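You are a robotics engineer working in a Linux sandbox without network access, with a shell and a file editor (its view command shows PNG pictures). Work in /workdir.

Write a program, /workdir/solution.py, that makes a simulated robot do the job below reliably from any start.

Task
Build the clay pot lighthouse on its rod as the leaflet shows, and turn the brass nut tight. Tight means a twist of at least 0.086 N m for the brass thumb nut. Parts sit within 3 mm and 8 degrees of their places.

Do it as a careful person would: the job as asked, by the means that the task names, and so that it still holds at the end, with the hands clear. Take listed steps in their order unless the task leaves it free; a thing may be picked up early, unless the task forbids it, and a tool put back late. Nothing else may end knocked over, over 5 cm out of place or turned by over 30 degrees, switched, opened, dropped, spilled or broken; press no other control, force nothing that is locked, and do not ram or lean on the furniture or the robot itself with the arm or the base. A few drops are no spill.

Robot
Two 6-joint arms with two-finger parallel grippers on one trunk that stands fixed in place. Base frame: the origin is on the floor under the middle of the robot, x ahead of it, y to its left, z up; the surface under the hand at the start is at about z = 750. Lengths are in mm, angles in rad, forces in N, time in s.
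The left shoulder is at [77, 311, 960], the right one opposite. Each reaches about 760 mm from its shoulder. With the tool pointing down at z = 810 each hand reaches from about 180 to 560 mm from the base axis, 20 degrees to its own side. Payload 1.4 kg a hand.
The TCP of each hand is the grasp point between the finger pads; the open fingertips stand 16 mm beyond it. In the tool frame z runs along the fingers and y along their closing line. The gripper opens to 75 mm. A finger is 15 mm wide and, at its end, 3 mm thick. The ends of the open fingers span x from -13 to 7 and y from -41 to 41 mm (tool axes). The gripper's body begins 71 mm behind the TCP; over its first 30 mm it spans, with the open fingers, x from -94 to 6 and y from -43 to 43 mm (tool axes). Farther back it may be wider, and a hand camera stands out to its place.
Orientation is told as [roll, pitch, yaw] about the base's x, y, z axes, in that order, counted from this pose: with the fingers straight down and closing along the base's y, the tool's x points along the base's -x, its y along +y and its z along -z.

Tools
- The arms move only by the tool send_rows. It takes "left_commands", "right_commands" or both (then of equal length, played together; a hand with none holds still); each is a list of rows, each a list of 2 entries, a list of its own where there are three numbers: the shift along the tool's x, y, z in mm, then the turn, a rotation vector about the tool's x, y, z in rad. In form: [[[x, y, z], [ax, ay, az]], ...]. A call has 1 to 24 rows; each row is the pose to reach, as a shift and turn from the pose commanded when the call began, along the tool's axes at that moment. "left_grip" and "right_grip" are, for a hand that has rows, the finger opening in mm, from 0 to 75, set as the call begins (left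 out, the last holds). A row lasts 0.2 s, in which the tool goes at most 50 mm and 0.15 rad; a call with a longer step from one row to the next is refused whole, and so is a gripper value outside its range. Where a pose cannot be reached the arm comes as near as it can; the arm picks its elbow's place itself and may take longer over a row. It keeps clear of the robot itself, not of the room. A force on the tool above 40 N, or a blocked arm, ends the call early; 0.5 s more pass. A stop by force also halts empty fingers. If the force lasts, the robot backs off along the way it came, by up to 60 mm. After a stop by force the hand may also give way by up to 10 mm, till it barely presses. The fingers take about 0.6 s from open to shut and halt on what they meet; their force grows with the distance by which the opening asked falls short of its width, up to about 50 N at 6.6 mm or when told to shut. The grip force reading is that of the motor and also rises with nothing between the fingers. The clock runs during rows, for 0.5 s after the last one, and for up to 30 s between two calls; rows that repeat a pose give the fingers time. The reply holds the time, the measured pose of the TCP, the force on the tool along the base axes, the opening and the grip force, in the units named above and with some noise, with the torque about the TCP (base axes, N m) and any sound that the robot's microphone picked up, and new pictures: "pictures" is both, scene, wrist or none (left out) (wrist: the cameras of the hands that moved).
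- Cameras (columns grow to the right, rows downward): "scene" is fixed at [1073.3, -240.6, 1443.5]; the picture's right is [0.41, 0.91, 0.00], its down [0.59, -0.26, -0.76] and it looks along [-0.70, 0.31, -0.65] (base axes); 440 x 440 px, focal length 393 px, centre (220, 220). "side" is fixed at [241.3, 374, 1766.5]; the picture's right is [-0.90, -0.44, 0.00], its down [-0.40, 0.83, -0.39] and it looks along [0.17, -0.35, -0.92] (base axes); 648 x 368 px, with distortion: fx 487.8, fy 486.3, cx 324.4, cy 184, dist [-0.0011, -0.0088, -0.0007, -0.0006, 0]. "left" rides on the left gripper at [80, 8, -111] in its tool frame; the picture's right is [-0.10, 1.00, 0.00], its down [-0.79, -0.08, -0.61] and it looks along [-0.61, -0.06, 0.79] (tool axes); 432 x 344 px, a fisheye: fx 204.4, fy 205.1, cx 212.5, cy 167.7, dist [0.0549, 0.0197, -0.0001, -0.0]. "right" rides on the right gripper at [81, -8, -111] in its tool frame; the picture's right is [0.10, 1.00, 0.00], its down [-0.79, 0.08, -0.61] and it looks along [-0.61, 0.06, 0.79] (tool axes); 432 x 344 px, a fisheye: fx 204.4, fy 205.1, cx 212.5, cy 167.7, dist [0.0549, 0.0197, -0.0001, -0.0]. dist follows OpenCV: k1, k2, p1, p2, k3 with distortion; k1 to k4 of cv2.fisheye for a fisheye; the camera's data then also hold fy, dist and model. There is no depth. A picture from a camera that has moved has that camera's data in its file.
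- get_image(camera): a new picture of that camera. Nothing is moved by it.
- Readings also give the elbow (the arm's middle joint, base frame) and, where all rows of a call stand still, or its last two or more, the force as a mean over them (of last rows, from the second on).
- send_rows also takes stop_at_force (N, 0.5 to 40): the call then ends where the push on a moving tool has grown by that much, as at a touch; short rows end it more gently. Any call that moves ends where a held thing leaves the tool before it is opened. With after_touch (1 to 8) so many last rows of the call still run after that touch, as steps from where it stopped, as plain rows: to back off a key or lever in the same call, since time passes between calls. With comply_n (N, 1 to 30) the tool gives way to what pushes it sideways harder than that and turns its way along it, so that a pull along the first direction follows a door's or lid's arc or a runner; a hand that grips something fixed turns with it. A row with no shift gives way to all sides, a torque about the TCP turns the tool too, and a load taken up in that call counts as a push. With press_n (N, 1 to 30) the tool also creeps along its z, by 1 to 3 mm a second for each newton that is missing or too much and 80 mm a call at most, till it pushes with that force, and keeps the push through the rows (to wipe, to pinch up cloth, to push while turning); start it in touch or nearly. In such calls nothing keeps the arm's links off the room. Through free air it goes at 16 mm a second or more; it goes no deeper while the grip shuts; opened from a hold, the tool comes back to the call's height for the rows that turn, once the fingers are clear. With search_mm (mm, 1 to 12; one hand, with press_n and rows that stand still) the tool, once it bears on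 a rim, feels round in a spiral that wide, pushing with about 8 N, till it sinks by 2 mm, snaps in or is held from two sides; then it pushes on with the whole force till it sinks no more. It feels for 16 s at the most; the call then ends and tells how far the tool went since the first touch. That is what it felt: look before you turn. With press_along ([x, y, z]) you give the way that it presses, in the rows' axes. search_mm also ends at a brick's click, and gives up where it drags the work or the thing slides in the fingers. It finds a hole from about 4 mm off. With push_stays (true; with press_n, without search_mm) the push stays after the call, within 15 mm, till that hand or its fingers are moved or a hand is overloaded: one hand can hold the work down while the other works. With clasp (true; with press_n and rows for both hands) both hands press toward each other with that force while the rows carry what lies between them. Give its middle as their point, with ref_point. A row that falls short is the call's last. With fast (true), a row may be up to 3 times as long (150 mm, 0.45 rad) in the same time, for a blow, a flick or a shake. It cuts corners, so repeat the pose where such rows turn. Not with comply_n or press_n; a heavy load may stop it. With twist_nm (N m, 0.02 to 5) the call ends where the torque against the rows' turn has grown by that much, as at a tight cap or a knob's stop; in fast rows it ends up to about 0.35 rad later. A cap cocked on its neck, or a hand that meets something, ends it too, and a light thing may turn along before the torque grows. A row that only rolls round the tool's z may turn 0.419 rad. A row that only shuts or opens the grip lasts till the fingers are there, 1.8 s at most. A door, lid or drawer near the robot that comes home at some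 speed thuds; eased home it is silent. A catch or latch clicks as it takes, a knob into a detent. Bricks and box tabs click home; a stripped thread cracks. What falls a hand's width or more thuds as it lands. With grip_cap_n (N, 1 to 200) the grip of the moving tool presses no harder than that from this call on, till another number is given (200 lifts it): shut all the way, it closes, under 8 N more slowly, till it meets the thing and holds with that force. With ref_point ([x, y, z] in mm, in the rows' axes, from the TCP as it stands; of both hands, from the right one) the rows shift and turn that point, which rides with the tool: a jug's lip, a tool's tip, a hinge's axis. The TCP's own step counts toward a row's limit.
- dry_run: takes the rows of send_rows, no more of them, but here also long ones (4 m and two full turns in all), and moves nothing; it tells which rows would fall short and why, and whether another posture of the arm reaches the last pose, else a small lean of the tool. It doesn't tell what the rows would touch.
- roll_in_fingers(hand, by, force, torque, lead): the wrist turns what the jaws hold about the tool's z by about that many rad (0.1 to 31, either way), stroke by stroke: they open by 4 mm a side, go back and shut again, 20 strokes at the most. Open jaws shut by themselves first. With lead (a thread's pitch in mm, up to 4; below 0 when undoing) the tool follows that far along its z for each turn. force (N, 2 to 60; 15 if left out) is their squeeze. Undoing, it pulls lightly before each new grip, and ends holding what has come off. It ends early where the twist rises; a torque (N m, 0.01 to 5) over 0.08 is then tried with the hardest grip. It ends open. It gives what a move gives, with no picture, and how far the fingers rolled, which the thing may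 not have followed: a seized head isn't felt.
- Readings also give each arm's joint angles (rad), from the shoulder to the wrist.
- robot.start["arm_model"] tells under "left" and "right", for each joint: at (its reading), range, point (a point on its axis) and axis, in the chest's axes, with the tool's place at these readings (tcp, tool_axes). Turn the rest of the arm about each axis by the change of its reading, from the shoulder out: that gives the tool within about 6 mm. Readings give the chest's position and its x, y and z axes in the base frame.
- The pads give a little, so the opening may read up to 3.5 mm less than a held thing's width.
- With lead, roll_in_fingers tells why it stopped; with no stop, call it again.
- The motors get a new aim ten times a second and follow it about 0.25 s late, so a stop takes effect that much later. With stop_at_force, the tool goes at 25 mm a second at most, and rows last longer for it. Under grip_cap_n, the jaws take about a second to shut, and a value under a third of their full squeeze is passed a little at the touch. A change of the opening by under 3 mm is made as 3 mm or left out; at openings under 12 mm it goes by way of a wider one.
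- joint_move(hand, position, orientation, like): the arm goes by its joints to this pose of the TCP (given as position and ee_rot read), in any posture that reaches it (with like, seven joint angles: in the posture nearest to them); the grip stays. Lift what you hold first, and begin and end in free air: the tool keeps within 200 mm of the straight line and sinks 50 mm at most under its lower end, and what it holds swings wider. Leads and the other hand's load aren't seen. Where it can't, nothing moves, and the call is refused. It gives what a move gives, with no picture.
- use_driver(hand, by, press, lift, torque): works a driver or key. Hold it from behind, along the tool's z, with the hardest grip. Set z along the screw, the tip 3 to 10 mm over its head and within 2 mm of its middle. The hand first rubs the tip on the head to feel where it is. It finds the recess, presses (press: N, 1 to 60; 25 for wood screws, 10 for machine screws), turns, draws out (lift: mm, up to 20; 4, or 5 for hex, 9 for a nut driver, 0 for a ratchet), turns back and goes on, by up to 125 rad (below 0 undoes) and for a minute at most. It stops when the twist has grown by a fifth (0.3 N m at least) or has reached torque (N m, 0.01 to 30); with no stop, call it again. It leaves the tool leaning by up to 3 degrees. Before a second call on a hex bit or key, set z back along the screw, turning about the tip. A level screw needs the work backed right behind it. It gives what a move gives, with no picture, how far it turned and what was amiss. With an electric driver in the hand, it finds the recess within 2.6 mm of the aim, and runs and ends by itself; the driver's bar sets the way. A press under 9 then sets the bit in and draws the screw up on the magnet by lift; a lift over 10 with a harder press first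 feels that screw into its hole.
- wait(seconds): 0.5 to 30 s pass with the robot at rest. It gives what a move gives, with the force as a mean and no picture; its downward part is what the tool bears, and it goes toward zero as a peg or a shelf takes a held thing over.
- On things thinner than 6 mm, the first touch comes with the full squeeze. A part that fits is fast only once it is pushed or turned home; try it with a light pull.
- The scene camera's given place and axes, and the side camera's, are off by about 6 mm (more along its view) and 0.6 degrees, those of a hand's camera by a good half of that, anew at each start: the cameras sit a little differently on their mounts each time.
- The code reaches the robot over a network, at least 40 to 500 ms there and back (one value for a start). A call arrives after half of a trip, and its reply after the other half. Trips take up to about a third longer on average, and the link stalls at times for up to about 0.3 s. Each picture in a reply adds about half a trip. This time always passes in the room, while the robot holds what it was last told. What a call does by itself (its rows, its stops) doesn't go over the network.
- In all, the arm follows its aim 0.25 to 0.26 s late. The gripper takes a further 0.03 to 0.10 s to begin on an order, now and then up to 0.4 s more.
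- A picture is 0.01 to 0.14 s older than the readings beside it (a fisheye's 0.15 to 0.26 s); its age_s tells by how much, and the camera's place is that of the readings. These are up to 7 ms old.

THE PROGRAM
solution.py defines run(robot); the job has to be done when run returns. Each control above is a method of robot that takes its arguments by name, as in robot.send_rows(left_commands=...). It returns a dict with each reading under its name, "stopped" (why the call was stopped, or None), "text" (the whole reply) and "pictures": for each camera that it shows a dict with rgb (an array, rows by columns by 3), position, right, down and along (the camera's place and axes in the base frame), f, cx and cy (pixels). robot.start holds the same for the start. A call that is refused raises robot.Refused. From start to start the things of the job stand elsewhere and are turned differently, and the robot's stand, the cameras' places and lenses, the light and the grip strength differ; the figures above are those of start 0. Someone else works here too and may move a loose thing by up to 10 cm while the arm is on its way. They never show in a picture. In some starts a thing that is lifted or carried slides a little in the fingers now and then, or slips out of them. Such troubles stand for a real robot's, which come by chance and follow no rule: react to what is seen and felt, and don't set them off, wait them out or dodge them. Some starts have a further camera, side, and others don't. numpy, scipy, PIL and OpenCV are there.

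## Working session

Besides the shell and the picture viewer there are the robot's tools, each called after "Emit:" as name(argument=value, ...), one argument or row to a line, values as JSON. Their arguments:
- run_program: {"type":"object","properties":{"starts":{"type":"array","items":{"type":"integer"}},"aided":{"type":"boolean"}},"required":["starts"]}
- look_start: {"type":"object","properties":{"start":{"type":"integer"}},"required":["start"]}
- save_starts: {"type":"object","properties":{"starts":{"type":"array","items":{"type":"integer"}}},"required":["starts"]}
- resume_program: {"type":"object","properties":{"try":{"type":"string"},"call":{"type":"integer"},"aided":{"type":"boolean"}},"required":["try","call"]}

Start 0 reads:
time: 0.0
left_position: [264.2, 465.9, 984.0]
left_ee_rot: [0.023, -0.003, 0.007]
left_force: [-0.5, 0.8, 0.1]
left_moment: [0.01, 0.01, 0.0]
left_gripper_width: 75.0
left_finger_force: 0.0
left_joint angles: [-0.581, 0.086, 0.0, 1.721, 1.321, 1.588, -0.574]
left_elbow: [95.8, 323.0, 1223.2]
right_position: [304.9, -136.2, 981.8]
right_ee_rot: [0.009, -0.002, 0.0]
right_force: [-0.3, 0.6, 0.2]
right_moment: [0.02, 0.01, -0.02]
right_gripper_width: 75.0
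right_finger_force: 0.1
right_joint angles: [0.513, 0.223, 0.0, 1.569, 1.344, 1.564, 0.513]
right_elbow: [128.1, -261.9, 1217.0]
chest position: [-0.0, -0.2, 959.9]
chest axes: [[1.0, -0.0004, 0.0], [0.0004, 1.0, 0.0], [0.0, 0.0, 1.0]]
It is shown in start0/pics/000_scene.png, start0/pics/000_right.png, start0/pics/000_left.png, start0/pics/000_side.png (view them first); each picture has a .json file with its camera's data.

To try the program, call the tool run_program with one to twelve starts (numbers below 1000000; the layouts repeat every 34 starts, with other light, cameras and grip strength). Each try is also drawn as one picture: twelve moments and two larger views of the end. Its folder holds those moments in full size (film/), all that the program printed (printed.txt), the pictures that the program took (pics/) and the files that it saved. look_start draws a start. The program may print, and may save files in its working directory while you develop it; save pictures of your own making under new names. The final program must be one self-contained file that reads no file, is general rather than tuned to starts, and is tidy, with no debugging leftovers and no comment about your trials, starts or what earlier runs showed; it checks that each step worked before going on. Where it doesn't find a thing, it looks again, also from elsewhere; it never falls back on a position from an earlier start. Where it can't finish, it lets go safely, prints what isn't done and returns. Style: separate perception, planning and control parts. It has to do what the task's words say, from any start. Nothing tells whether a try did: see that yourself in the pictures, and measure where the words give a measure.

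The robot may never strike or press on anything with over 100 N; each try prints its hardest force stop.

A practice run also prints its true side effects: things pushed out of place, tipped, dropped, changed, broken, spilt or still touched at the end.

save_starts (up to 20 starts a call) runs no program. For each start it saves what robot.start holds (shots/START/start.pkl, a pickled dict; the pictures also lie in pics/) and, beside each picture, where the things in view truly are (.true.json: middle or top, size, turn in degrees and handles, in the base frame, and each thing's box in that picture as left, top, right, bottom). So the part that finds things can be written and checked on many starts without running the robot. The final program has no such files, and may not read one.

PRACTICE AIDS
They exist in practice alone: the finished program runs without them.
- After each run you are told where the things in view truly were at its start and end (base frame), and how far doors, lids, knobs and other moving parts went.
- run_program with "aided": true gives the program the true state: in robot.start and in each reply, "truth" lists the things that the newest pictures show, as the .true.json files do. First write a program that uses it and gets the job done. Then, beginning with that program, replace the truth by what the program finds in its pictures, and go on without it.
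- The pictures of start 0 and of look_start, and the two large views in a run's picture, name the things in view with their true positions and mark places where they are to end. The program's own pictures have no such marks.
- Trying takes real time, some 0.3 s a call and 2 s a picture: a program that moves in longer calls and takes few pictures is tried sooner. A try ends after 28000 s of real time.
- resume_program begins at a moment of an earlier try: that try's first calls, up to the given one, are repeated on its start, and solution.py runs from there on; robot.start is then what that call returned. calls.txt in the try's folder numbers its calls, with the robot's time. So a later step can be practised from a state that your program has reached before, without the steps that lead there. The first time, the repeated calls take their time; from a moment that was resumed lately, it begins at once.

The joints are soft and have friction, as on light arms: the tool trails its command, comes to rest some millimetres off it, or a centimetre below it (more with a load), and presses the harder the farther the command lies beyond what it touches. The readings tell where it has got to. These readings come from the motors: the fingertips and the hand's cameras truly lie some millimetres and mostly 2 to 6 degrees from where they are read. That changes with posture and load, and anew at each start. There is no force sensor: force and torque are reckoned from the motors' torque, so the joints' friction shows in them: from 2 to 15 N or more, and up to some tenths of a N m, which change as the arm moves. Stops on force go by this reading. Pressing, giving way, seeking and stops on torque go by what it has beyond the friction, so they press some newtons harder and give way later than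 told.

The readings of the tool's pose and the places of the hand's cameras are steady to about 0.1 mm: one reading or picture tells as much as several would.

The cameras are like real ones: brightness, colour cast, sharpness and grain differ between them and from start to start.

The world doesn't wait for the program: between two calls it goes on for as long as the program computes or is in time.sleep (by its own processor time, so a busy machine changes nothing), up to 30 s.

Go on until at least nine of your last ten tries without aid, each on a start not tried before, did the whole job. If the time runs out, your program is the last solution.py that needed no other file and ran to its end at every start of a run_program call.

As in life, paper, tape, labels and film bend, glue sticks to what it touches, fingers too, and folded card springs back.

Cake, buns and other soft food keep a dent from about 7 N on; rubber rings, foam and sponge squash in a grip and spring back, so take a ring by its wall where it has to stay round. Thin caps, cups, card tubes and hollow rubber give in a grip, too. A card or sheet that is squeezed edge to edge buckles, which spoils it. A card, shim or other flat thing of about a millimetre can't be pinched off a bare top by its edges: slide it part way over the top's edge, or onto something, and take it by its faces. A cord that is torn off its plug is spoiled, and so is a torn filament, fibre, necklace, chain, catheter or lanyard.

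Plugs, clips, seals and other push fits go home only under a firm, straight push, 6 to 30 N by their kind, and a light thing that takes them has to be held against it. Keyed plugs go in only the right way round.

```bash
cd /workdir; ls -laR . | head -50; cat start0/pics/*.json; nproc; free -g; python3 -V; pip list 2>/dev/null
```

```text
.:
total 16
drwxr-xr-x  4 agent agent 4096 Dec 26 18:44 .
drwxr-xr-x 22 root  root  4096 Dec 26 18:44 ..
drwxr-xr-x  2 agent agent 4096 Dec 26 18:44 pics
drwxr-xr-x  3 agent agent 4096 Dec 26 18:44 start0

./pics:
total 8
drwxr-xr-x 2 agent agent 4096 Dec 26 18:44 .
drwxr-xr-x 4 agent agent 4096 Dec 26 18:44 ..

./start0:
total 12
drwxr-xr-x 3 agent agent 4096 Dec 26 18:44 .
drwxr-xr-x 4 agent agent 4096 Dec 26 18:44 ..
drwxr-xr-x 2 agent agent 4096 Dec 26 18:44 pics

./start0/pics:
total 1212
drwxr-xr-x 2 agent agent   4096 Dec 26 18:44 .
drwxr-xr-x 3 agent agent   4096 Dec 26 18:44 ..
-rw-r--r-- 1 agent agent    270 Jan  1  1970 000_left.json
-rw-r--r-- 1 agent agent 211856 Jan  1  1970 000_left.png
-rw-r--r-- 1 agent agent    271 Jan  1  1970 000_right.json
-rw-r--r-- 1 agent agent 221607 Jan  1  1970 000_right.png
-rw-r--r-- 1 agent agent    196 Jan  1  1970 000_scene.json
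-rw-r--r-- 1 agent agent 370298 Jan  1  1970 000_scene.png
-rw-r--r-- 1 agent agent    278 Jan  1  1970 000_side.json
-rw-r--r-- 1 agent agent 404076 Jan  1  1970 000_side.png
{"position": [183.1, 470.5, 1093.5], "right": [0.0898, 0.9957, 0.0231], "down": [0.7859, -0.085, 0.6125], "along": [0.6118, -0.0369, -0.7901], "f": 204.4, "cx": 212.5, "cy": 167.7, "fy": 205.1, "dist": [0.0549, 0.0197, -0.0001, -0.0], "model": "fisheye", "age_s": 0.173}{"position": [223.7, -145.7, 1091.8], "right": [-0.0982, 0.9952, 0.0087], "down": [0.7857, 0.0721, 0.6144], "along": [0.6108, 0.0672, -0.7889], "f": 204.4, "cx": 212.5, "cy": 167.7, "fy": 205.1, "dist": [0.0549, 0.0197, -0.0001, -0.0], "model": "fisheye", "age_s": 0.228}{"position": [1073.3, -240.6, 1443.5], "right": [0.4055, 0.9141, 0.0], "down": [0.5924, -0.2628, -0.7616], "along": [-0.6962, 0.3088, -0.6481], "f": 393.0, "cx": 220.0, "cy": 220.0, "age_s": 0.02}{"position": [241.3, 374.0, 1766.5], "right": [-0.8986, -0.4388, 0.0], "down": [-0.4038, 0.8268, -0.3917], "along": [0.1719, -0.3519, -0.9201], "f": 487.8, "cx": 324.4, "cy": 184.0, "fy": 486.3, "dist": [-0.0011, -0.0088, -0.0007, -0.0006, 0], "model": "radial", "age_s": 0.033}2
               total        used        free      shared  buff/cache   available
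Mem:               3           0           3           0           0           3
Swap:              0           0           0
Python 3.13.15
```

View /workdir/start0/pics/000_scene.png

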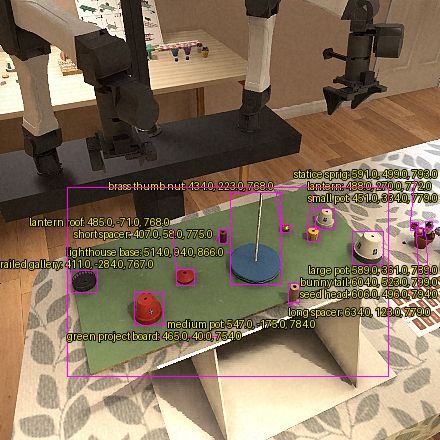

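View /workdir/start0/pics/000_right.png

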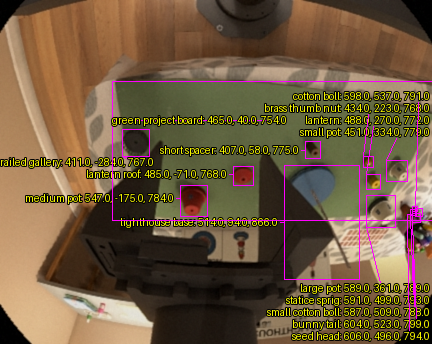

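View /workdir/start0/pics/000_left.png

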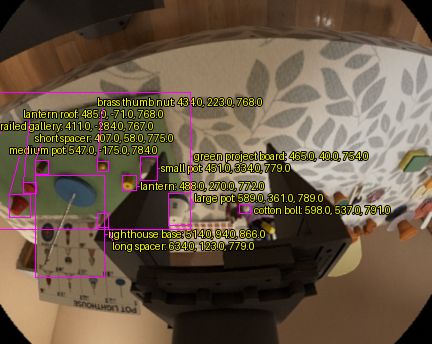

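View /workdir/start0/pics/000_side.png

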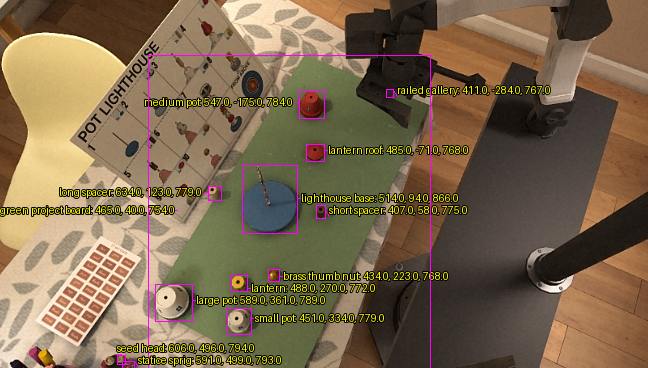

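Emit:
save_starts(
  starts=[0,1,2,3,4,5,6,7,8,9,10,11,12,13,14,15,16,17,18,19],
)

```text
shots/0: start.pkl, pics/000_scene.true.json, pics/000_right.true.json, pics/000_left.true.json, pics/000_side.true.json
shots/1: start.pkl, pics/000_scene.true.json, pics/000_right.true.json, pics/000_left.true.json, pics/000_side.true.json
shots/2: start.pkl, pics/000_scene.true.json, pics/000_right.true.json, pics/000_left.true.json, pics/000_side.true.json
shots/3: start.pkl, pics/000_scene.true.json, pics/000_right.true.json, pics/000_left.true.json, pics/000_side.true.json
shots/4: start.pkl, pics/000_scene.true.json, pics/000_right.true.json, pics/000_left.true.json, pics/000_side.true.json
shots/5: start.pkl, pics/000_scene.true.json, pics/000_right.true.json, pics/000_left.true.json, pics/000_side.true.json
shots/6: start.pkl, pics/000_scene.true.json, pics/000_right.true.json, pics/000_left.true.json, pics/000_side.true.json
shots/7: start.pkl, pics/000_scene.true.json, pics/000_right.true.json, pics/000_left.true.json, pics/000_side.true.json
shots/8: start.pkl, pics/000_scene.true.json, pics/000_right.true.json, pics/000_left.true.json, pics/000_side.true.json
shots/9: start.pkl, pics/000_scene.true.json, pics/000_right.true.json, pics/000_left.true.json, pics/000_side.true.json
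shots/10: start.pkl, pics/000_scene.true.json, pics/000_right.true.json, pics/000_left.true.json, pics/000_side.true.json
shots/11: start.pkl, pics/000_scene.true.json, pics/000_right.true.json, pics/000_left.true.json, pics/000_side.true.json
shots/12: start.pkl, pics/000_scene.true.json, pics/000_right.true.json, pics/000_left.true.json, pics/000_side.true.json
shots/13: start.pkl, pics/000_scene.true.json, pics/000_right.true.json, pics/000_left.true.json, pics/000_side.true.json
shots/14: start.pkl, pics/000_scene.true.json, pics/000_right.true.json, pics/000_left.true.json, pics/000_side.true.json
shots/15: start.pkl, pics/000_scene.true.json, pics/000_right.true.json, pics/000_left.true.json, pics/000_side.true.json
shots/16: start.pkl, pics/000_scene.true.json, pics/000_right.true.json, pics/000_left.true.json, pics/000_side.true.json
shots/17: start.pkl, pics/000_scene.true.json, pics/000_right.true.json, pics/000_left.true.json, pics/000_side.true.json
shots/18: start.pkl, pics/000_scene.true.json, pics/000_right.true.json, pics/000_left.true.json, pics/000_side.true.json
shots/19: start.pkl, pics/000_scene.true.json, pics/000_right.true.json, pics/000_left.true.json, pics/000_side.true.json
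```

```bash
cd /workdir; ls -R shots | head -40; cat shots/0/pics/*scene*.true.json; python3 -c "
import numpy, scipy, cv2, PIL; print(numpy.__version__, scipy.__version__, cv2.__version__, PIL.__version__)"; python3 -c "import torch" ; python3 -c "import sklearn"; python3 -c "import matplotlib"; which gcc g++ cc
```

```text
shots:
0
1
10
11
12
13
14
15
16
17
18
19
2
3
4
5
6
7
8
9

shots/0:
pics
start.pkl

shots/0/pics:
000_left.json
000_left.png
000_left.true.json
000_right.json
000_right.png
000_right.true.json
000_scene.json
000_scene.png
000_scene.true.json
000_side.json
000_side.png
000_side.true.json

{"time_s": 0.0, "things": [{"name": "lighthouse base", "centre": [514.0, 94.0, 866.0], "size": [120.0, 120.0, 213.0], "yaw": -32.0, "tilt": 0, "foot_top_z": [759.0, 972.0], "box": [230, 192, 281, 284]}, {"name": "large pot", "centre": [589.0, 361.0, 789.0], "size": [71.0, 71.0, 60.0], "yaw": 76.0, "tilt": 0, "foot_top_z": [759.0, 819.0], "box": [352, 231, 383, 264]}, {"name": "long spacer", "centre": [634.0, 123.0, 779.0], "size": [19.0, 19.0, 41.0], "yaw": 124.0, "tilt": 0, "foot_top_z": [759.0, 800.0], "box": [288, 283, 299, 302]}, {"name": "medium pot", "centre": [547.0, -175.0, 784.0], "size": [59.0, 59.0, 50.0], "yaw": 99.0, "tilt": 0, "foot_top_z": [759.0, 809.0], "box": [134, 292, 163, 325]}, {"name": "short spacer", "centre": [407.0, 58.0, 775.0], "size": [19.0, 19.0, 32.0], "yaw": 25.0, "tilt": 0, "foot_top_z": [759.0, 790.0], "box": [219, 229, 227, 243]}, {"name": "small pot", "centre": [451.0, 334.0, 779.0], "size": [47.0, 47.0, 40.0], "yaw": -132.0, "tilt": 0, "foot_top_z": [759.0, 799.0], "box": [315, 208, 334, 229]}, {"name": "railed gallery", "centre": [411.0, -284.0, 767.0], "size": [52.0, 52.0, 16.0], "yaw": -71.0, "tilt": 0, "foot_top_z": [759.0, 775.0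], "box": [71, 270, 97, 292]}, {"name": "lantern", "centre": [488.0, 270.0, 772.0], "size": [26.0, 26.0, 26.0], "yaw": 125.0, "tilt": 0, "foot_top_z": [759.0, 785.0], "box": [307, 227, 319, 241]}, {"name": "lantern roof", "centre": [485.0, -71.0, 768.0], "size": [42.0, 42.0, 18.0], "yaw": -19.0, "tilt": 0, "foot_top_z": [759.0, 777.0], "box": [176, 269, 194, 285]}, {"name": "brass thumb nut", "centre": [434.0, 223.0, 768.0], "size": [23.0, 23.0, 18.0], "yaw": 143.0, "tilt": 0, "foot_top_z": [759.0, 777.0], "box": [280, 224, 290, 232]}, {"name": "green project board", "centre": [465.0, 40.0, 754.0], "size": [700.0, 340.0, 9.0], "yaw": -90.0, "tilt": 0, "foot_top_z": [750.0, 759.0], "box": [67, 187, 388, 376]}, {"name": "statice sprig", "centre": [591.0, 499.0, 793.0], "size": [22.0, 16.0, 29.0], "yaw": 180.0, "tilt": 0, "foot_top_z": [779.0, 807.0], "box": [410, 222, 418, 230]}, {"name": "small cotton boll", "centre": [587.0, 509.0, 788.0], "size": [24.0, 14.0, 19.0], "yaw": 180.0, "tilt": 0, "foot_top_z": [779.0, 798.0]}, {"name": "bunny tail", "centre": [604.0, 523.0, 799.0], "size": [12.0, 14.0, 40.0], "yaw": 180.0, "tilt": 0, "foot_top_z": [779.0, 818.0], "box": [425, 221, 432, 228]}, {"name": "seed head", "centre": [606.0, 496.0, 794.0], "size": [14.0, 18.0, 31.0], "yaw": 180.0, "tilt": 0, "foot_top_z": [779.0, 809.0], "box": [416, 227, 422, 235]}, {"name": "cotton boll", "centre": [598.0, 537.0, 791.0], "size": [18.0, 26.0, 25.0], "yaw": 180.0, "tilt": 0, "foot_top_z": [779.0, 803.0]}]}2.3.5 1.16.1 4.12.0 12.3.0Traceback (most recent call last):
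  File "<string>", line 1, in <module>
    import torch
ModuleNotFoundError: No module named 'torch'
Traceback (most recent call last):
  File "<string>", line 1, in <module>
    import sklearn
ModuleNotFoundError: No module named 'sklearn'
Traceback (most recent call last):
  File "<string>", line 1, in <module>
    import matplotlib
ModuleNotFoundError: No module named 'matplotlib'
which: no gcc in (/usr/local/sbin:/usr/local/bin:/usr/sbin:/usr/bin:/sbin:/bin)
which: no g++ in (/usr/local/sbin:/usr/local/bin:/usr/sbin:/usr/bin:/sbin:/bin)
which: no cc in (/usr/local/sbin:/usr/local/bin:/usr/sbin:/usr/bin:/sbin:/bin)
```

Emit:
save_starts(
  starts=[20,21,22,23,24,25,26,27,28,29,30,31,32,33,34,35,36,37,38,39],
)

```text
shots/20: start.pkl, pics/000_scene.true.json, pics/000_right.true.json, pics/000_left.true.json, pics/000_side.true.json
shots/21: start.pkl, pics/000_scene.true.json, pics/000_right.true.json, pics/000_left.true.json, pics/000_side.true.json
shots/22: start.pkl, pics/000_scene.true.json, pics/000_right.true.json, pics/000_left.true.json, pics/000_side.true.json
shots/23: start.pkl, pics/000_scene.true.json, pics/000_right.true.json, pics/000_left.true.json, pics/000_side.true.json
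shots/24: start.pkl, pics/000_scene.true.json, pics/000_right.true.json, pics/000_left.true.json, pics/000_side.true.json
shots/25: start.pkl, pics/000_scene.true.json, pics/000_right.true.json, pics/000_left.true.json, pics/000_side.true.json
shots/26: start.pkl, pics/000_scene.true.json, pics/000_right.true.json, pics/000_left.true.json, pics/000_side.true.json
shots/27: start.pkl, pics/000_scene.true.json, pics/000_right.true.json, pics/000_left.true.json, pics/000_side.true.json
shots/28: start.pkl, pics/000_scene.true.json, pics/000_right.true.json, pics/000_left.true.json, pics/000_side.true.json
shots/29: start.pkl, pics/000_scene.true.json, pics/000_right.true.json, pics/000_left.true.json, pics/000_side.true.json
shots/30: start.pkl, pics/000_scene.true.json, pics/000_right.true.json, pics/000_left.true.json, pics/000_side.true.json
shots/31: start.pkl, pics/000_scene.true.json, pics/000_right.true.json, pics/000_left.true.json, pics/000_side.true.json
shots/32: start.pkl, pics/000_scene.true.json, pics/000_right.true.json, pics/000_left.true.json, pics/000_side.true.json
shots/33: start.pkl, pics/000_scene.true.json, pics/000_right.true.json, pics/000_left.true.json, pics/000_side.true.json
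shots/34: start.pkl, pics/000_scene.true.json, pics/000_right.true.json, pics/000_left.true.json, pics/000_side.true.json
shots/35: start.pkl, pics/000_scene.true.json, pics/000_right.true.json, pics/000_left.true.json, pics/000_side.true.json
shots/36: start.pkl, pics/000_scene.true.json, pics/000_right.true.json, pics/000_left.true.json, pics/000_side.true.json
shots/37: start.pkl, pics/000_scene.true.json, pics/000_right.true.json, pics/000_left.true.json, pics/000_side.true.json
shots/38: start.pkl, pics/000_scene.true.json, pics/000_right.true.json, pics/000_left.true.json, pics/000_side.true.json
shots/39: start.pkl, pics/000_scene.true.json, pics/000_right.true.json, pics/000_left.true.json, pics/000_side.true.json
```

```bash
cd /workdir; cat > t1.py <<'E'
import pickle, json, glob, numpy as np
for s in range(40):
    try: st=pickle.load(open(f'shots/{s}/start.pkl','rb'))
    except: continue
    T={}
    for f in glob.glob(f'shots/{s}/pics/*.true.json'):
        for t in json.load(open(f))['things']: T[t['name']]=t
    print(s, list(st['pictures']), st['left_position'], st['right_position'], st['pictures']['scene']['position'], st['pictures']['scene']['f'], st['pictures']['scene']['rgb'].shape)
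    for n in ['green project board','lighthouse base','large pot','long spacer','medium pot','short spacer','small pot','railed gallery','lantern','lantern roof','brass thumb nut']:
        t=T.get(n)
        print('   ',n, None if t is None else (t['centre'],t['size'],t['yaw'],t['tilt'])) if s<6 else None
st=pickle.load(open(f'shots/0/start.pkl','rb'))
for k,v in st.items():
    if k!='pictures': print(k,v)
for k,v in st['pictures'].items(): print(k,{a:b for a,b in v.items() if a!='rgb'})
E
python3 t1.py
```

```text
0 ['scene', 'right', 'left', 'side'] [264.2, 465.9, 984.0] [304.9, -136.2, 981.8] [1073.3 -240.6 1443.5] 393.0 (440, 440, 3)
    green project board ([465.0, 40.0, 754.0], [700.0, 340.0, 9.0], -90.0, 0)
    lighthouse base ([514.0, 94.0, 866.0], [120.0, 120.0, 213.0], -32.0, 0)
    large pot ([589.0, 361.0, 789.0], [71.0, 71.0, 60.0], 76.0, 0)
    long spacer ([634.0, 123.0, 779.0], [19.0, 19.0, 41.0], 124.0, 0)
    medium pot ([547.0, -175.0, 784.0], [59.0, 59.0, 50.0], 99.0, 0)
    short spacer ([407.0, 58.0, 775.0], [19.0, 19.0, 32.0], 25.0, 0)
    small pot ([451.0, 334.0, 779.0], [47.0, 47.0, 40.0], -132.0, 0)
    railed gallery ([411.0, -284.0, 767.0], [52.0, 52.0, 16.0], -71.0, 0)
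    lantern ([488.0, 270.0, 772.0], [26.0, 26.0, 26.0], 125.0, 0)
    lantern roof ([485.0, -71.0, 768.0], [42.0, 42.0, 18.0], -19.0, 0)
    brass thumb nut ([434.0, 223.0, 768.0], [23.0, 23.0, 18.0], 143.0, 0)
1 ['scene', 'right', 'left', 'side'] [268.9, 50.5, 982.3] [343.7, -265.3, 981.8] [ 893.  -276.3 1532.7] 452.4 (440, 440, 3)
    green project board ([363.0, -32.0, 754.0], [700.0, 340.0, 9.0], -90.0, 0)
    lighthouse base ([388.0, 32.0, 866.0], [120.0, 120.0, 213.0], 82.0, 0)
    large pot ([472.0, 307.0, 789.0], [71.0, 71.0, 60.0], 37.0, 0)
    long spacer ([277.0, 163.0, 779.0], [19.0, 19.0, 41.0], -131.0, 0)
    medium pot ([450.0, -322.0, 784.0], [59.0, 59.0, 50.0], 142.0, 0)
    short spacer ([201.0, -290.0, 775.0], [19.0, 19.0, 32.0], -162.0, 0)
    small pot ([342.0, 189.0, 779.0], [47.0, 47.0, 40.0], 124.0, 0)
    railed gallery ([266.0, -18.0, 767.0], [52.0, 52.0, 16.0], -30.0, 0)
    lantern ([274.0, -147.0, 772.0], [26.0, 26.0, 26.0], -117.0, 0)
    lantern roof ([363.0, -288.0, 768.0], [42.0, 42.0, 18.0], 81.0, 0)
    brass thumb nut ([264.0, -84.0, 768.0], [23.0, 23.0, 18.0], 71.0, 0)
2 ['scene', 'right', 'left', 'side'] [310.3, 119.8, 981.1] [301.1, -138.6, 980.5] [ 853.9  251.7 1561.3] 425.9 (440, 440, 3)
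    green project board ([365.0, -10.0, 754.0], [700.0, 340.0, 9.0], -90.0, 0)
    lighthouse base ([395.0, -10.0, 866.0], [120.0, 120.0, 213.0], -90.0, 0)
    large pot ([328.0, 354.0, 787.0], [71.0, 71.0, 60.0], 14.0, 12)
    long spacer ([402.0, 149.0, 779.0], [19.0, 19.0, 41.0], -117.0, 0)
    medium pot ([518.0, -96.0, 784.0], [59.0, 59.0, 50.0], -7.0, 0)
    short spacer ([551.0, -207.0, 759.0], [19.0, 19.0, 32.0], 90.0, 90)
    small pot ([234.0, 103.0, 779.0], [47.0, 47.0, 40.0], -163.0, 0)
    railed gallery ([284.0, -92.0, 767.0], [52.0, 52.0, 16.0], 96.0, 0)
    lantern ([532.0, 12.0, 772.0], [26.0, 26.0, 26.0], -143.0, 0)
    lantern roof ([272.0, 2.0, 768.0], [42.0, 42.0, 18.0], -133.0, 0)
    brass thumb nut ([221.0, -262.0, 768.0], [23.0, 23.0, 18.0], -162.0, 0)
3 ['scene', 'right', 'left', 'side'] [265.9, 453.6, 978.9] [302.9, -146.1, 983.5] [ 593.2  738.7 1442.7] 567.8 (440, 440, 3)
    green project board ([466.0, 40.0, 754.0], [700.0, 340.0, 9.0], -88.0, 0)
    lighthouse base ([526.0, 106.0, 866.0], [120.0, 120.0, 213.0], -86.0, 0)
    large pot ([588.0, 245.0, 789.0], [71.0, 71.0, 60.0], -163.0, 0)
    long spacer ([463.0, 193.0, 779.0], [19.0, 19.0, 41.0], -19.0, 0)
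    medium pot ([570.0, -190.0, 784.0], [59.0, 59.0, 50.0], -150.0, 0)
    short spacer ([480.0, -266.0, 775.0], [19.0, 19.0, 32.0], 47.0, 0)
    small pot ([328.0, 267.0, 779.0], [47.0, 47.0, 40.0], -110.0, 0)
    railed gallery ([357.0, -171.0, 767.0], [52.0, 52.0, 16.0], 137.0, 0)
    lantern ([458.0, 281.0, 772.0], [26.0, 26.0, 26.0], 138.0, 0)
    lantern roof ([604.0, -93.0, 768.0], [42.0, 42.0, 18.0], -19.0, 0)
    brass thumb nut ([373.0, 15.0, 768.0], [23.0, 23.0, 18.0], -90.0, 0)
4 ['scene', 'right', 'left', 'side'] [309.1, 131.7, 982.0] [251.0, -109.9, 1031.7] [ 287.2 -674.3 1422.9] 405.8 (440, 440, 3)
    green project board ([517.0, 58.0, 754.0], [700.0, 340.0, 9.0], -90.0, 0)
    lighthouse base ([436.0, -163.0, 866.0], [120.0, 120.0, 213.0], 58.0, 0)
    large pot ([652.0, 359.0, 789.0], [71.0, 71.0, 60.0], 96.0, 0)
    long spacer ([333.0, -26.0, 770.0], [19.0, 19.0, 41.0], -166.0, 0)
    medium pot ([580.0, 42.0, 784.0], [59.0, 59.0, 50.0], -22.0, 0)
    short spacer ([476.0, 163.0, 775.0], [19.0, 19.0, 32.0], 8.0, 0)
    small pot ([381.0, 215.0, 779.0], [47.0, 47.0, 40.0], -30.0, 0)
    railed gallery ([429.0, 77.0, 767.0], [52.0, 52.0, 16.0], -76.0, 0)
    lantern ([618.0, 169.0, 772.0], [26.0, 26.0, 26.0], -17.0, 0)
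    lantern roof ([668.0, -11.0, 768.0], [42.0, 42.0, 18.0], -153.0, 0)
    brass thumb nut ([413.0, -41.0, 768.0], [23.0, 23.0, 18.0], -76.0, 0)
5 ['scene', 'right', 'left', 'side'] [280.9, 432.0, 978.9] [294.8, -155.0, 981.3] [ 805.6  -42.  1650.6] 473.4 (440, 440, 3)
    green project board ([424.0, 49.0, 754.0], [700.0, 340.0, 9.0], -91.0, 0)
    lighthouse base ([540.0, -93.0, 866.0], [120.0, 120.0, 213.0], 90.0, 0)
    large pot ([383.0, 325.0, 789.0], [71.0, 71.0, 60.0], -149.0, 0)
    long spacer ([228.0, -82.0, 770.0], [19.0, 19.0, 41.0], 31.0, 0)
    medium pot ([481.0, -250.0, 784.0], [59.0, 59.0, 50.0], -118.0, 0)
    short spacer ([562.0, -236.0, 775.0], [19.0, 19.0, 32.0], 171.0, 0)
    small pot ([400.0, 112.0, 779.0], [47.0, 47.0, 40.0], -153.0, 0)
    railed gallery ([402.0, -66.0, 767.0], [52.0, 52.0, 16.0], -165.0, 0)
    lantern ([384.0, 189.0, 772.0], [26.0, 26.0, 26.0], 40.0, 0)
    lantern roof ([565.0, 160.0, 768.0], [42.0, 42.0, 18.0], 91.0, 0)
    brass thumb nut ([257.0, 10.0, 768.0], [23.0, 23.0, 18.0], 21.0, 0)
6 ['scene', 'right', 'left', 'side'] [315.1, 349.2, 979.4] [266.6, -291.1, 981.4] [ 510.5  586.  1517.6] 505.2 (440, 440, 3)
7 ['scene', 'right', 'left', 'side'] [290.4, 167.7, 1006.6] [264.0, -456.0, 978.8] [ 212.5 -556.4 1647.2] 485.9 (440, 440, 3)
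8 ['scene', 'right', 'left', 'side'] [299.3, 147.9, 982.4] [301.6, -141.8, 981.6] [ 896.6  400.9 1384.4] 448.4 (440, 440, 3)
9 ['scene', 'right', 'left', 'side'] [263.9, 458.6, 1002.4] [292.6, -162.7, 981.9] [ 931.9   68.9 1629.8] 401.2 (440, 440, 3)
10 ['scene', 'right', 'left', 'side'] [287.7, 416.7, 980.0] [319.0, -232.4, 981.7] [ 765.9  558.1 1523.1] 438.2 (440, 440, 3)
11 ['scene', 'right', 'left', 'side'] [293.5, 165.0, 981.8] [265.1, -69.6, 1012.4] [ 114.1  782.9 1469.8] 500.7 (440, 440, 3)
12 ['scene', 'right', 'left', 'side'] [312.5, 116.3, 982.0] [311.7, -118.1, 981.6] [ 898.7 -189.7 1511.1] 415.0 (440, 440, 3)
13 ['scene', 'right', 'left', 'side'] [333.0, 213.3, 981.4] [266.9, -57.0, 981.9] [  70.3  835.2 1382.5] 403.2 (440, 440, 3)
14 ['scene', 'right', 'left', 'side'] [303.0, 138.7, 982.2] [307.4, -128.9, 981.5] [ 846.5 -180.6 1615.3] 464.5 (440, 440, 3)
15 ['scene', 'right', 'left', 'side'] [278.7, 435.5, 979.1] [334.0, -202.6, 982.2] [ 796.1  572.4 1516.7] 441.2 (440, 440, 3)
16 ['scene', 'right', 'left', 'side'] [327.4, 221.9, 981.5] [270.0, -36.9, 982.0] [ 863.3 -325.7 1474.6] 428.0 (440, 440, 3)
17 ['scene', 'right', 'left', 'side'] [298.1, 148.8, 981.9] [276.9, -445.0, 979.9] [  55.6 -401.  1699.5] 430.5 (440, 440, 3)
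18 ['scene', 'right', 'left', 'side'] [279.1, 437.0, 978.5] [324.4, -224.0, 981.3] [ 783.1  439.1 1634.2] 411.5 (440, 440, 3)
19 ['scene', 'right', 'left', 'side'] [303.1, 142.4, 981.7] [314.1, -114.5, 982.1] [1460.9 -439.5 2092.1] 604.4 (440, 440, 3)
20 ['scene', 'right', 'left', 'side'] [268.8, 53.0, 981.9] [297.2, -152.8, 981.8] [ 959.3 -104.9 1549. ] 412.6 (440, 440, 3)
21 ['scene', 'right', 'left', 'side'] [273.3, 21.7, 981.1] [325.6, -220.5, 1001.0] [ 939.2 -158.2 1438.9] 456.5 (440, 440, 3)
22 ['scene', 'right', 'left', 'side'] [347.3, 259.0, 981.5] [266.4, -62.6, 1013.5] [ 976.5  -66.1 1538.7] 455.9 (440, 440, 3)
23 ['scene', 'right', 'left', 'side'] [291.6, 415.0, 979.9] [334.5, -264.9, 981.6] [ 743.1  490.1 1539.1] 461.6 (440, 440, 3)
24 ['scene', 'right', 'left', 'side'] [267.5, 61.1, 982.0] [306.5, -300.3, 978.5] [ 930.  -416.1 1383.5] 451.5 (440, 440, 3)
25 ['scene', 'right', 'left', 'side'] [299.3, 332.7, 980.3] [273.0, -6.5, 981.4] [ 886.5  413.4 1476.9] 414.3 (440, 440, 3)
26 ['scene', 'right', 'left', 'side'] [296.3, 150.5, 1013.2] [318.3, -103.6, 981.5] [1059.6 -468.4 1784.8] 604.4 (440, 440, 3)
27 ['scene', 'right', 'left', 'side'] [297.2, 407.7, 1015.1] [348.7, -275.8, 981.8] [  28.1  421.2 1640.8] 527.2 (440, 440, 3)
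28 ['scene', 'right', 'left', 'side'] [271.9, 452.3, 981.1] [289.2, -167.6, 981.8] [ 732.5 -583.4 1393.9] 444.2 (440, 440, 3)
29 ['scene', 'right', 'left', 'side'] [337.5, 268.6, 1010.5] [266.3, -58.3, 981.9] [ 979.5  177.  1451.2] 404.9 (440, 440, 3)
30 ['scene', 'right', 'left', 'side'] [292.5, 160.2, 982.0] [311.1, -120.5, 981.6] [  527.  -1100.1  1534.4] 604.4 (440, 440, 3)
31 ['scene', 'right', 'left', 'side'] [309.6, 240.7, 981.2] [262.3, -79.3, 981.9] [ 884.5 -130.1 1606.1] 449.6 (440, 440, 3)
32 ['scene', 'right', 'left', 'side'] [278.3, 439.9, 980.7] [331.2, -216.1, 981.7] [1140.9  239.7 1408.2] 418.1 (440, 440, 3)
33 ['scene', 'right', 'left', 'side'] [252.0, 104.0, 1014.7] [286.2, -173.9, 1018.3] [ 188.4 -666.3 1522.2] 520.5 (440, 440, 3)
34 ['scene', 'right', 'left', 'side'] [262.5, 464.5, 982.2] [299.8, -146.0, 1027.2] [1079.  -132.2 1490.6] 397.4 (440, 440, 3)
35 ['scene', 'right', 'left', 'side'] [265.5, 67.0, 982.1] [321.7, -228.7, 1022.4] [ 727.  -360.7 1634.7] 443.1 (440, 440, 3)
36 ['scene', 'right', 'left', 'side'] [307.8, 126.6, 981.1] [289.5, -162.5, 980.7] [ 834.5  385.7 1521.9] 455.2 (440, 440, 3)
37 ['scene', 'right', 'left', 'side'] [266.0, 453.5, 979.0] [306.3, -134.0, 1014.1] [ 953.5  178.8 1567.4] 502.6 (440, 440, 3)
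38 ['scene', 'right', 'left', 'side'] [307.9, 134.3, 982.0] [310.4, -126.0, 981.6] [ 865.6  328.6 1667.4] 415.4 (440, 440, 3)
39 ['scene', 'right', 'left', 'side'] [271.5, 50.7, 1013.1] [333.7, -210.1, 981.8] [ 868.5   -2.9 1584. ] 434.4 (440, 440, 3)
stopped None
text time: 0.0
left_position: [264.2, 465.9, 984.0]
left_ee_rot: [0.023, -0.003, 0.007]
left_force: [-0.5, 0.8, 0.1]
left_moment: [0.01, 0.01, 0.0]
left_gripper_width: 75.0
left_finger_force: 0.0
left_joint angles: [-0.581, 0.086, 0.0, 1.721, 1.321, 1.588, -0.574]
left_elbow: [95.8, 323.0, 1223.2]
right_position: [304.9, -136.2, 981.8]
right_ee_rot: [0.009, -0.002, 0.0]
right_force: [-0.3, 0.6, 0.2]
right_moment: [0.02, 0.01, -0.02]
right_gripper_width: 75.0
right_finger_force: 0.1
right_joint angles: [0.513, 0.223, 0.0, 1.569, 1.344, 1.564, 0.513]
right_elbow: [128.1, -261.9, 1217.0]
chest position: [-0.0, -0.2, 959.9]
chest axes: [[1.0, -0.0004, 0.0], [0.0004, 1.0, 0.0], [0.0, 0.0, 1.0]]
time 0.0
left_position [264.2, 465.9, 984.0]
left_ee_rot [0.023, -0.003, 0.007]
left_force [-0.5, 0.8, 0.1]
left_moment [0.01, 0.01, 0.0]
left_gripper_width 75.0
left_finger_force 0.0
left_joint angles [-0.581, 0.086, 0.0, 1.721, 1.321, 1.588, -0.574]
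left_elbow [95.8, 323.0, 1223.2]
right_position [304.9, -136.2, 981.8]
right_ee_rot [0.009, -0.002, 0.0]
right_force [-0.3, 0.6, 0.2]
right_moment [0.02, 0.01, -0.02]
right_gripper_width 75.0
right_finger_force 0.1
right_joint angles [0.513, 0.223, 0.0, 1.569, 1.344, 1.564, 0.513]
right_elbow [128.1, -261.9, 1217.0]
chest position [-0.0, -0.2, 959.9]
chest axes [[1.0, -0.0004, 0.0], [0.0004, 1.0, 0.0], [0.0, 0.0, 1.0]]
arm_model {'left': {'at': [-0.58189, 0.08587, 0.0, 1.7202, 1.32069, 1.5879, -0.57421], 'range': [[-2.58309, 3.01942], [-1.53589, 2.05949], [0.0, 0.0], [0.03491, 3.05433], [-1.53589, 1.53589], [0.03491, 3.10669], [-2.05949, 2.05949]], 'point': [[60.0, 300.0, -40.9], [76.7, 311.0, 0.0], [76.7, 311.0, 0.0], [95.6, 323.4, 263.0], [306.4, 462.0, 264.3], [340.3, 484.4, 190.9], [307.4, 463.4, 155.0]], 'axis': [[0.0, 0.0, -1.0], [-0.5496, 0.8354, 0.0], [0.0, 0.0, 0.0], [-0.5496, 0.8354, 0.0], [-0.5496, 0.8354, 0.0], [0.8354, 0.5495, 0.0149], [-0.003, -0.0225, 0.9997]], 'slides': [False, False, False, False, False, False, False], 'tcp': [263.8, 466.1, 23.9], 'tool_axes': [[-1.0, -0.0077, -0.0032], [-0.0077, 0.9997, 0.0225], [0.003, 0.0225, -0.9997]]}, 'right': {'at': [0.51313, 0.22305, 0.0, 1.56923, 1.34338, 1.56416, 0.51243], 'range': [[-2.58309, 3.01942], [-1.53589, 2.05949], [0.0, 0.0], [0.03491, 3.05433], [-1.53589, 1.53589], [0.03491, 3.10669], [-2.05949, 2.05949]], 'point': [[60.0, -300.0, -40.9], [77.4, -290.2, 0.0], [77.4, -290.2, 0.0], [128.3, -261.5, 257.5], [348.0, -137.7, 262.2], [382.8, -118.1, 188.4], [348.5, -137.2, 152.9]], 'axis': [[0.0, 0.0, 1.0], [-0.491, 0.8712, 0.0], [0.0, 0.0, 0.0], [-0.491, 0.8712, 0.0], [-0.491, 0.8712, 0.0], [-0.8712, -0.491, -0.006], [0.002, 0.0087, -1.0]], 'slides': [False, False, False, False, False, False, False], 'tcp':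 [304.7, -136.1, 21.8], 'tool_axes': [[-1.0, -0.0008, -0.002], [-0.0008, 1.0, 0.0087], [0.002, 0.0087, -1.0]]}}
scene {'position': array([1073.3, -240.6, 1443.5]), 'right': array([0.4055, 0.9141, 0.    ]), 'down': array([ 0.5924, -0.2628, -0.7616]), 'along': array([-0.6962,  0.3088, -0.6481]), 'f': 393.0, 'cx': 220.0, 'cy': 220.0, 'age_s': 0.02}
right {'position': array([ 223.7, -145.7, 1091.8]), 'right': array([-0.0982,  0.9952,  0.0087]), 'down': array([0.7857, 0.0721, 0.6144]), 'along': array([ 0.6108,  0.0672, -0.7889]), 'f': 204.4, 'cx': 212.5, 'cy': 167.7, 'fy': 205.1, 'dist': array([ 0.0549,  0.0197, -0.0001, -0.    ]), 'model': 'fisheye', 'age_s': 0.228}
left {'position': array([ 183.1,  470.5, 1093.5]), 'right': array([0.0898, 0.9957, 0.0231]), 'down': array([ 0.7859, -0.085 ,  0.6125]), 'along': array([ 0.6118, -0.0369, -0.7901]), 'f': 204.4, 'cx': 212.5, 'cy': 167.7, 'fy': 205.1, 'dist': array([ 0.0549,  0.0197, -0.0001, -0.    ]), 'model': 'fisheye', 'age_s': 0.173}
side {'position': array([ 241.3,  374. , 1766.5]), 'right': array([-0.8986, -0.4388,  0.    ]), 'down': array([-0.4038,  0.8268, -0.3917]), 'along': array([ 0.1719, -0.3519, -0.9201]), 'f': 487.8, 'cx': 324.4, 'cy': 184.0, 'fy': 486.3, 'dist': array([-0.0011, -0.0088, -0.0007, -0.0006,  0.    ]), 'model': 'radial', 'age_s': 0.033}
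```

```bash
cd /workdir; cat > lib0.py <<'E'
import pickle, json, glob, numpy as np
NAMES=['lighthouse base','large pot','long spacer','medium pot','short spacer','small pot','railed gallery','lantern','lantern roof','brass thumb nut']
def load(s):
    st=pickle.load(open(f'/workdir/shots/{s}/start.pkl','rb'))
    T={}
    for f in glob.glob(f'/workdir/shots/{s}/pics/*.true.json'):
        for t in json.load(open(f))['things']: T[t['name']]=t
    return st,T
E
cat > t1.py <<'E'
from lib0 import *
for s in range(40):
    st,T=load(s)
    b=T['green project board']
    print(s,'board',b['centre'],b['yaw'],b['size'], 'others',[n for n in T if n not in NAMES and n!='green project board'])
    print('   ',' | '.join(f"{n.split()[0][:3]+n.split()[-1][:3]} {int(T[n]['centre'][0])},{int(T[n]['centre'][1])},{int(T[n]['foot_top_z'][0])}"+(f" TILT{T[n]['tilt']}" if T[n]['tilt'] else '') if n in T else n+' NONE' for n in NAMES))
import collections
for n in NAMES:
    print(n, collections.Counter(tuple(load(s)[1][n]['size']) for s in range(40) if n in load(s)[1]))
E
python3 t1.py
```

```text
0 board [465.0, 40.0, 754.0] -90.0 [700.0, 340.0, 9.0] others ['statice sprig', 'small cotton boll', 'bunny tail', 'seed head', 'cotton boll']
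    ligbas 514,94,759 | larpot 589,361,759 | lonspa 634,123,759 | medpot 547,-175,759 | shospa 407,58,759 | smapot 451,334,759 | raigal 411,-284,759 | lanlan 488,270,759 | lanroo 485,-71,759 | branut 434,223,759
1 board [363.0, -32.0, 754.0] -90.0 [700.0, 340.0, 9.0] others ['pot lighthouse leaflet', 'statice sprig']
    ligbas 388,32,759 | larpot 472,307,759 | lonspa 277,163,759 | medpot 450,-322,759 | shospa 201,-290,759 | smapot 342,189,759 | raigal 266,-18,759 | lanlan 274,-147,759 | lanroo 363,-288,759 | branut 264,-84,759
2 board [365.0, -10.0, 754.0] -90.0 [700.0, 340.0, 9.0] others ['pot lighthouse leaflet', 'statice sprig', 'seed head', 'small cotton boll', 'straw flower']
    ligbas 395,-10,759 | larpot 328,354,748 TILT12 | lonspa 402,149,759 | medpot 518,-96,759 | shospa 551,-207,748 TILT90 | smapot 234,103,759 | raigal 284,-92,759 | lanlan 532,12,759 | lanroo 272,2,759 | branut 221,-262,759
3 board [466.0, 40.0, 754.0] -88.0 [700.0, 340.0, 9.0] others ['statice sprig', 'small cotton boll', 'seed head', 'bunny tail', 'cotton boll']
    ligbas 526,106,759 | larpot 588,245,759 | lonspa 463,193,759 | medpot 570,-190,759 | shospa 480,-266,759 | smapot 328,267,759 | raigal 357,-171,759 | lanlan 458,281,759 | lanroo 604,-93,759 | branut 373,15,759
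4 board [517.0, 58.0, 754.0] -90.0 [700.0, 340.0, 9.0] others []
    ligbas 436,-163,759 | larpot 652,359,759 | lonspa 333,-26,750 | medpot 580,42,759 | shospa 476,163,759 | smapot 381,215,759 | raigal 429,77,759 | lanlan 618,169,759 | lanroo 668,-11,759 | branut 413,-41,759
5 board [424.0, 49.0, 754.0] -91.0 [700.0, 340.0, 9.0] others ['statice sprig', 'seed head', 'bunny tail', 'straw flower', 'cotton boll']
    ligbas 540,-93,759 | larpot 383,325,759 | lonspa 228,-82,750 | medpot 481,-250,759 | shospa 562,-236,759 | smapot 400,112,759 | raigal 402,-66,759 | lanlan 384,189,759 | lanroo 565,160,759 | branut 257,10,759
6 board [363.0, -159.0, 754.0] -135.0 [700.0, 340.0, 9.0] others ['pot lighthouse leaflet']
    ligbas 381,-268,759 | larpot 600,113,750 TILT14 | lonspa 670,-3,759 | medpot 305,-118,759 | shospa 172,-478,750 | smapot 489,140,759 | raigal 318,-373,759 | lanlan 680,-64,759 | lanroo 292,19,746 TILT24 | branut 231,-395,759
7 board [474.0, 36.0, 754.0] -89.0 [700.0, 340.0, 9.0] others []
    ligbas 380,175,759 | larpot 512,280,759 | lonspa 330,31,759 | medpot 578,74,759 | shospa 638,-7,759 | smapot 399,-18,759 | raigal 364,-196,759 | lanlan 345,352,759 | lanroo 317,-102,759 | branut 537,-154,759
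8 board [355.0, 155.0, 754.0] -88.0 [700.0, 340.0, 9.0] others ['pot lighthouse leaflet']
    ligbas 464,-103,759 | larpot 275,124,759 | lonspa 406,318,759 | medpot 216,-138,759 | shospa 242,-72,759 | smapot 405,213,759 | raigal 328,-153,759 | lanlan 213,412,759 | lanroo 444,43,759 | branut 262,235,759
9 board [465.0, 40.0, 754.0] -90.0 [700.0, 340.0, 9.0] others ['statice sprig', 'small cotton boll', 'bunny tail', 'seed head', 'cotton boll']
    ligbas 499,66,759 | larpot 566,370,759 | lonspa 318,-89,759 | medpot 555,-161,759 | shospa 381,27,759 | smapot 359,267,759 | raigal 559,-268,759 | lanlan 445,417,747 TILT90 | lanroo 616,155,759 | branut 334,67,759
10 board [451.0, 24.0, 754.0] -87.0 [700.0, 340.0, 9.0] others ['statice sprig', 'bunny tail', 'cotton boll', 'straw flower', 'dried flower pot']
    ligbas 493,-25,759 | larpot 517,330,759 | lonspa 453,-160,759 | medpot 528,-318,759 | shospa 392,-86,759 | smapot 350,302,759 | raigal 437,-327,759 | lanlan 438,307,759 | lanroo 304,69,759 | branut 371,-304,759
11 board [363.0, 53.0, 754.0] -89.0 [700.0, 340.0, 9.0] others ['statice sprig', 'pot lighthouse leaflet', 'seed head', 'small cotton boll', 'straw flower']
    ligbas 457,27,759 | larpot 270,262,759 | lonspa 285,20,759 | medpot 293,-58,759 | shospa 235,176,759 | smapot 384,181,759 | raigal 218,-222,759 | lanlan 351,424,745 TILT90 | lanroo 292,76,759 | branut 215,-135,759
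12 board [369.0, 48.0, 754.0] -89.0 [700.0, 340.0, 9.0] others ['pot lighthouse leaflet']
    ligbas 338,-7,759 | larpot 343,392,759 | lonspa 274,364,759 | medpot 234,-192,759 | shospa 202,-16,759 | smapot 209,308,759 | raigal 437,-309,747 TILT19 | lanlan 449,0,759 | lanroo 519,-66,759 | branut 279,167,759
13 board [415.0, 140.0, 754.0] -90.0 [700.0, 340.0, 9.0] others ['pot lighthouse leaflet']
    ligbas 388,122,759 | larpot 594,412,747 TILT14 | lonspa 604,152,748 TILT62 | medpot 451,-100,759 | shospa 349,-235,748 TILT90 | smapot 396,426,759 | raigal 575,50,759 | lanlan 248,360,759 | lanroo 354,265,759 | branut 443,269,759
14 board [415.0, 40.0, 754.0] -90.0 [700.0, 340.0, 9.0] others ['pot lighthouse leaflet']
    ligbas 497,117,759 | larpot 425,272,759 | lonspa 338,91,759 | medpot 265,3,759 | shospa 583,-102,759 | smapot 391,383,759 | raigal 414,-82,759 | lanlan 609,317,747 TILT90 | lanroo 354,-291,759 | branut 421,-252,759Traceback (most recent call last):
  File "/workdir/t1.py", line 4, in <module>
    b=T['green project board']
      ~^^^^^^^^^^^^^^^^^^^^^^^
KeyError: 'green project board'
```

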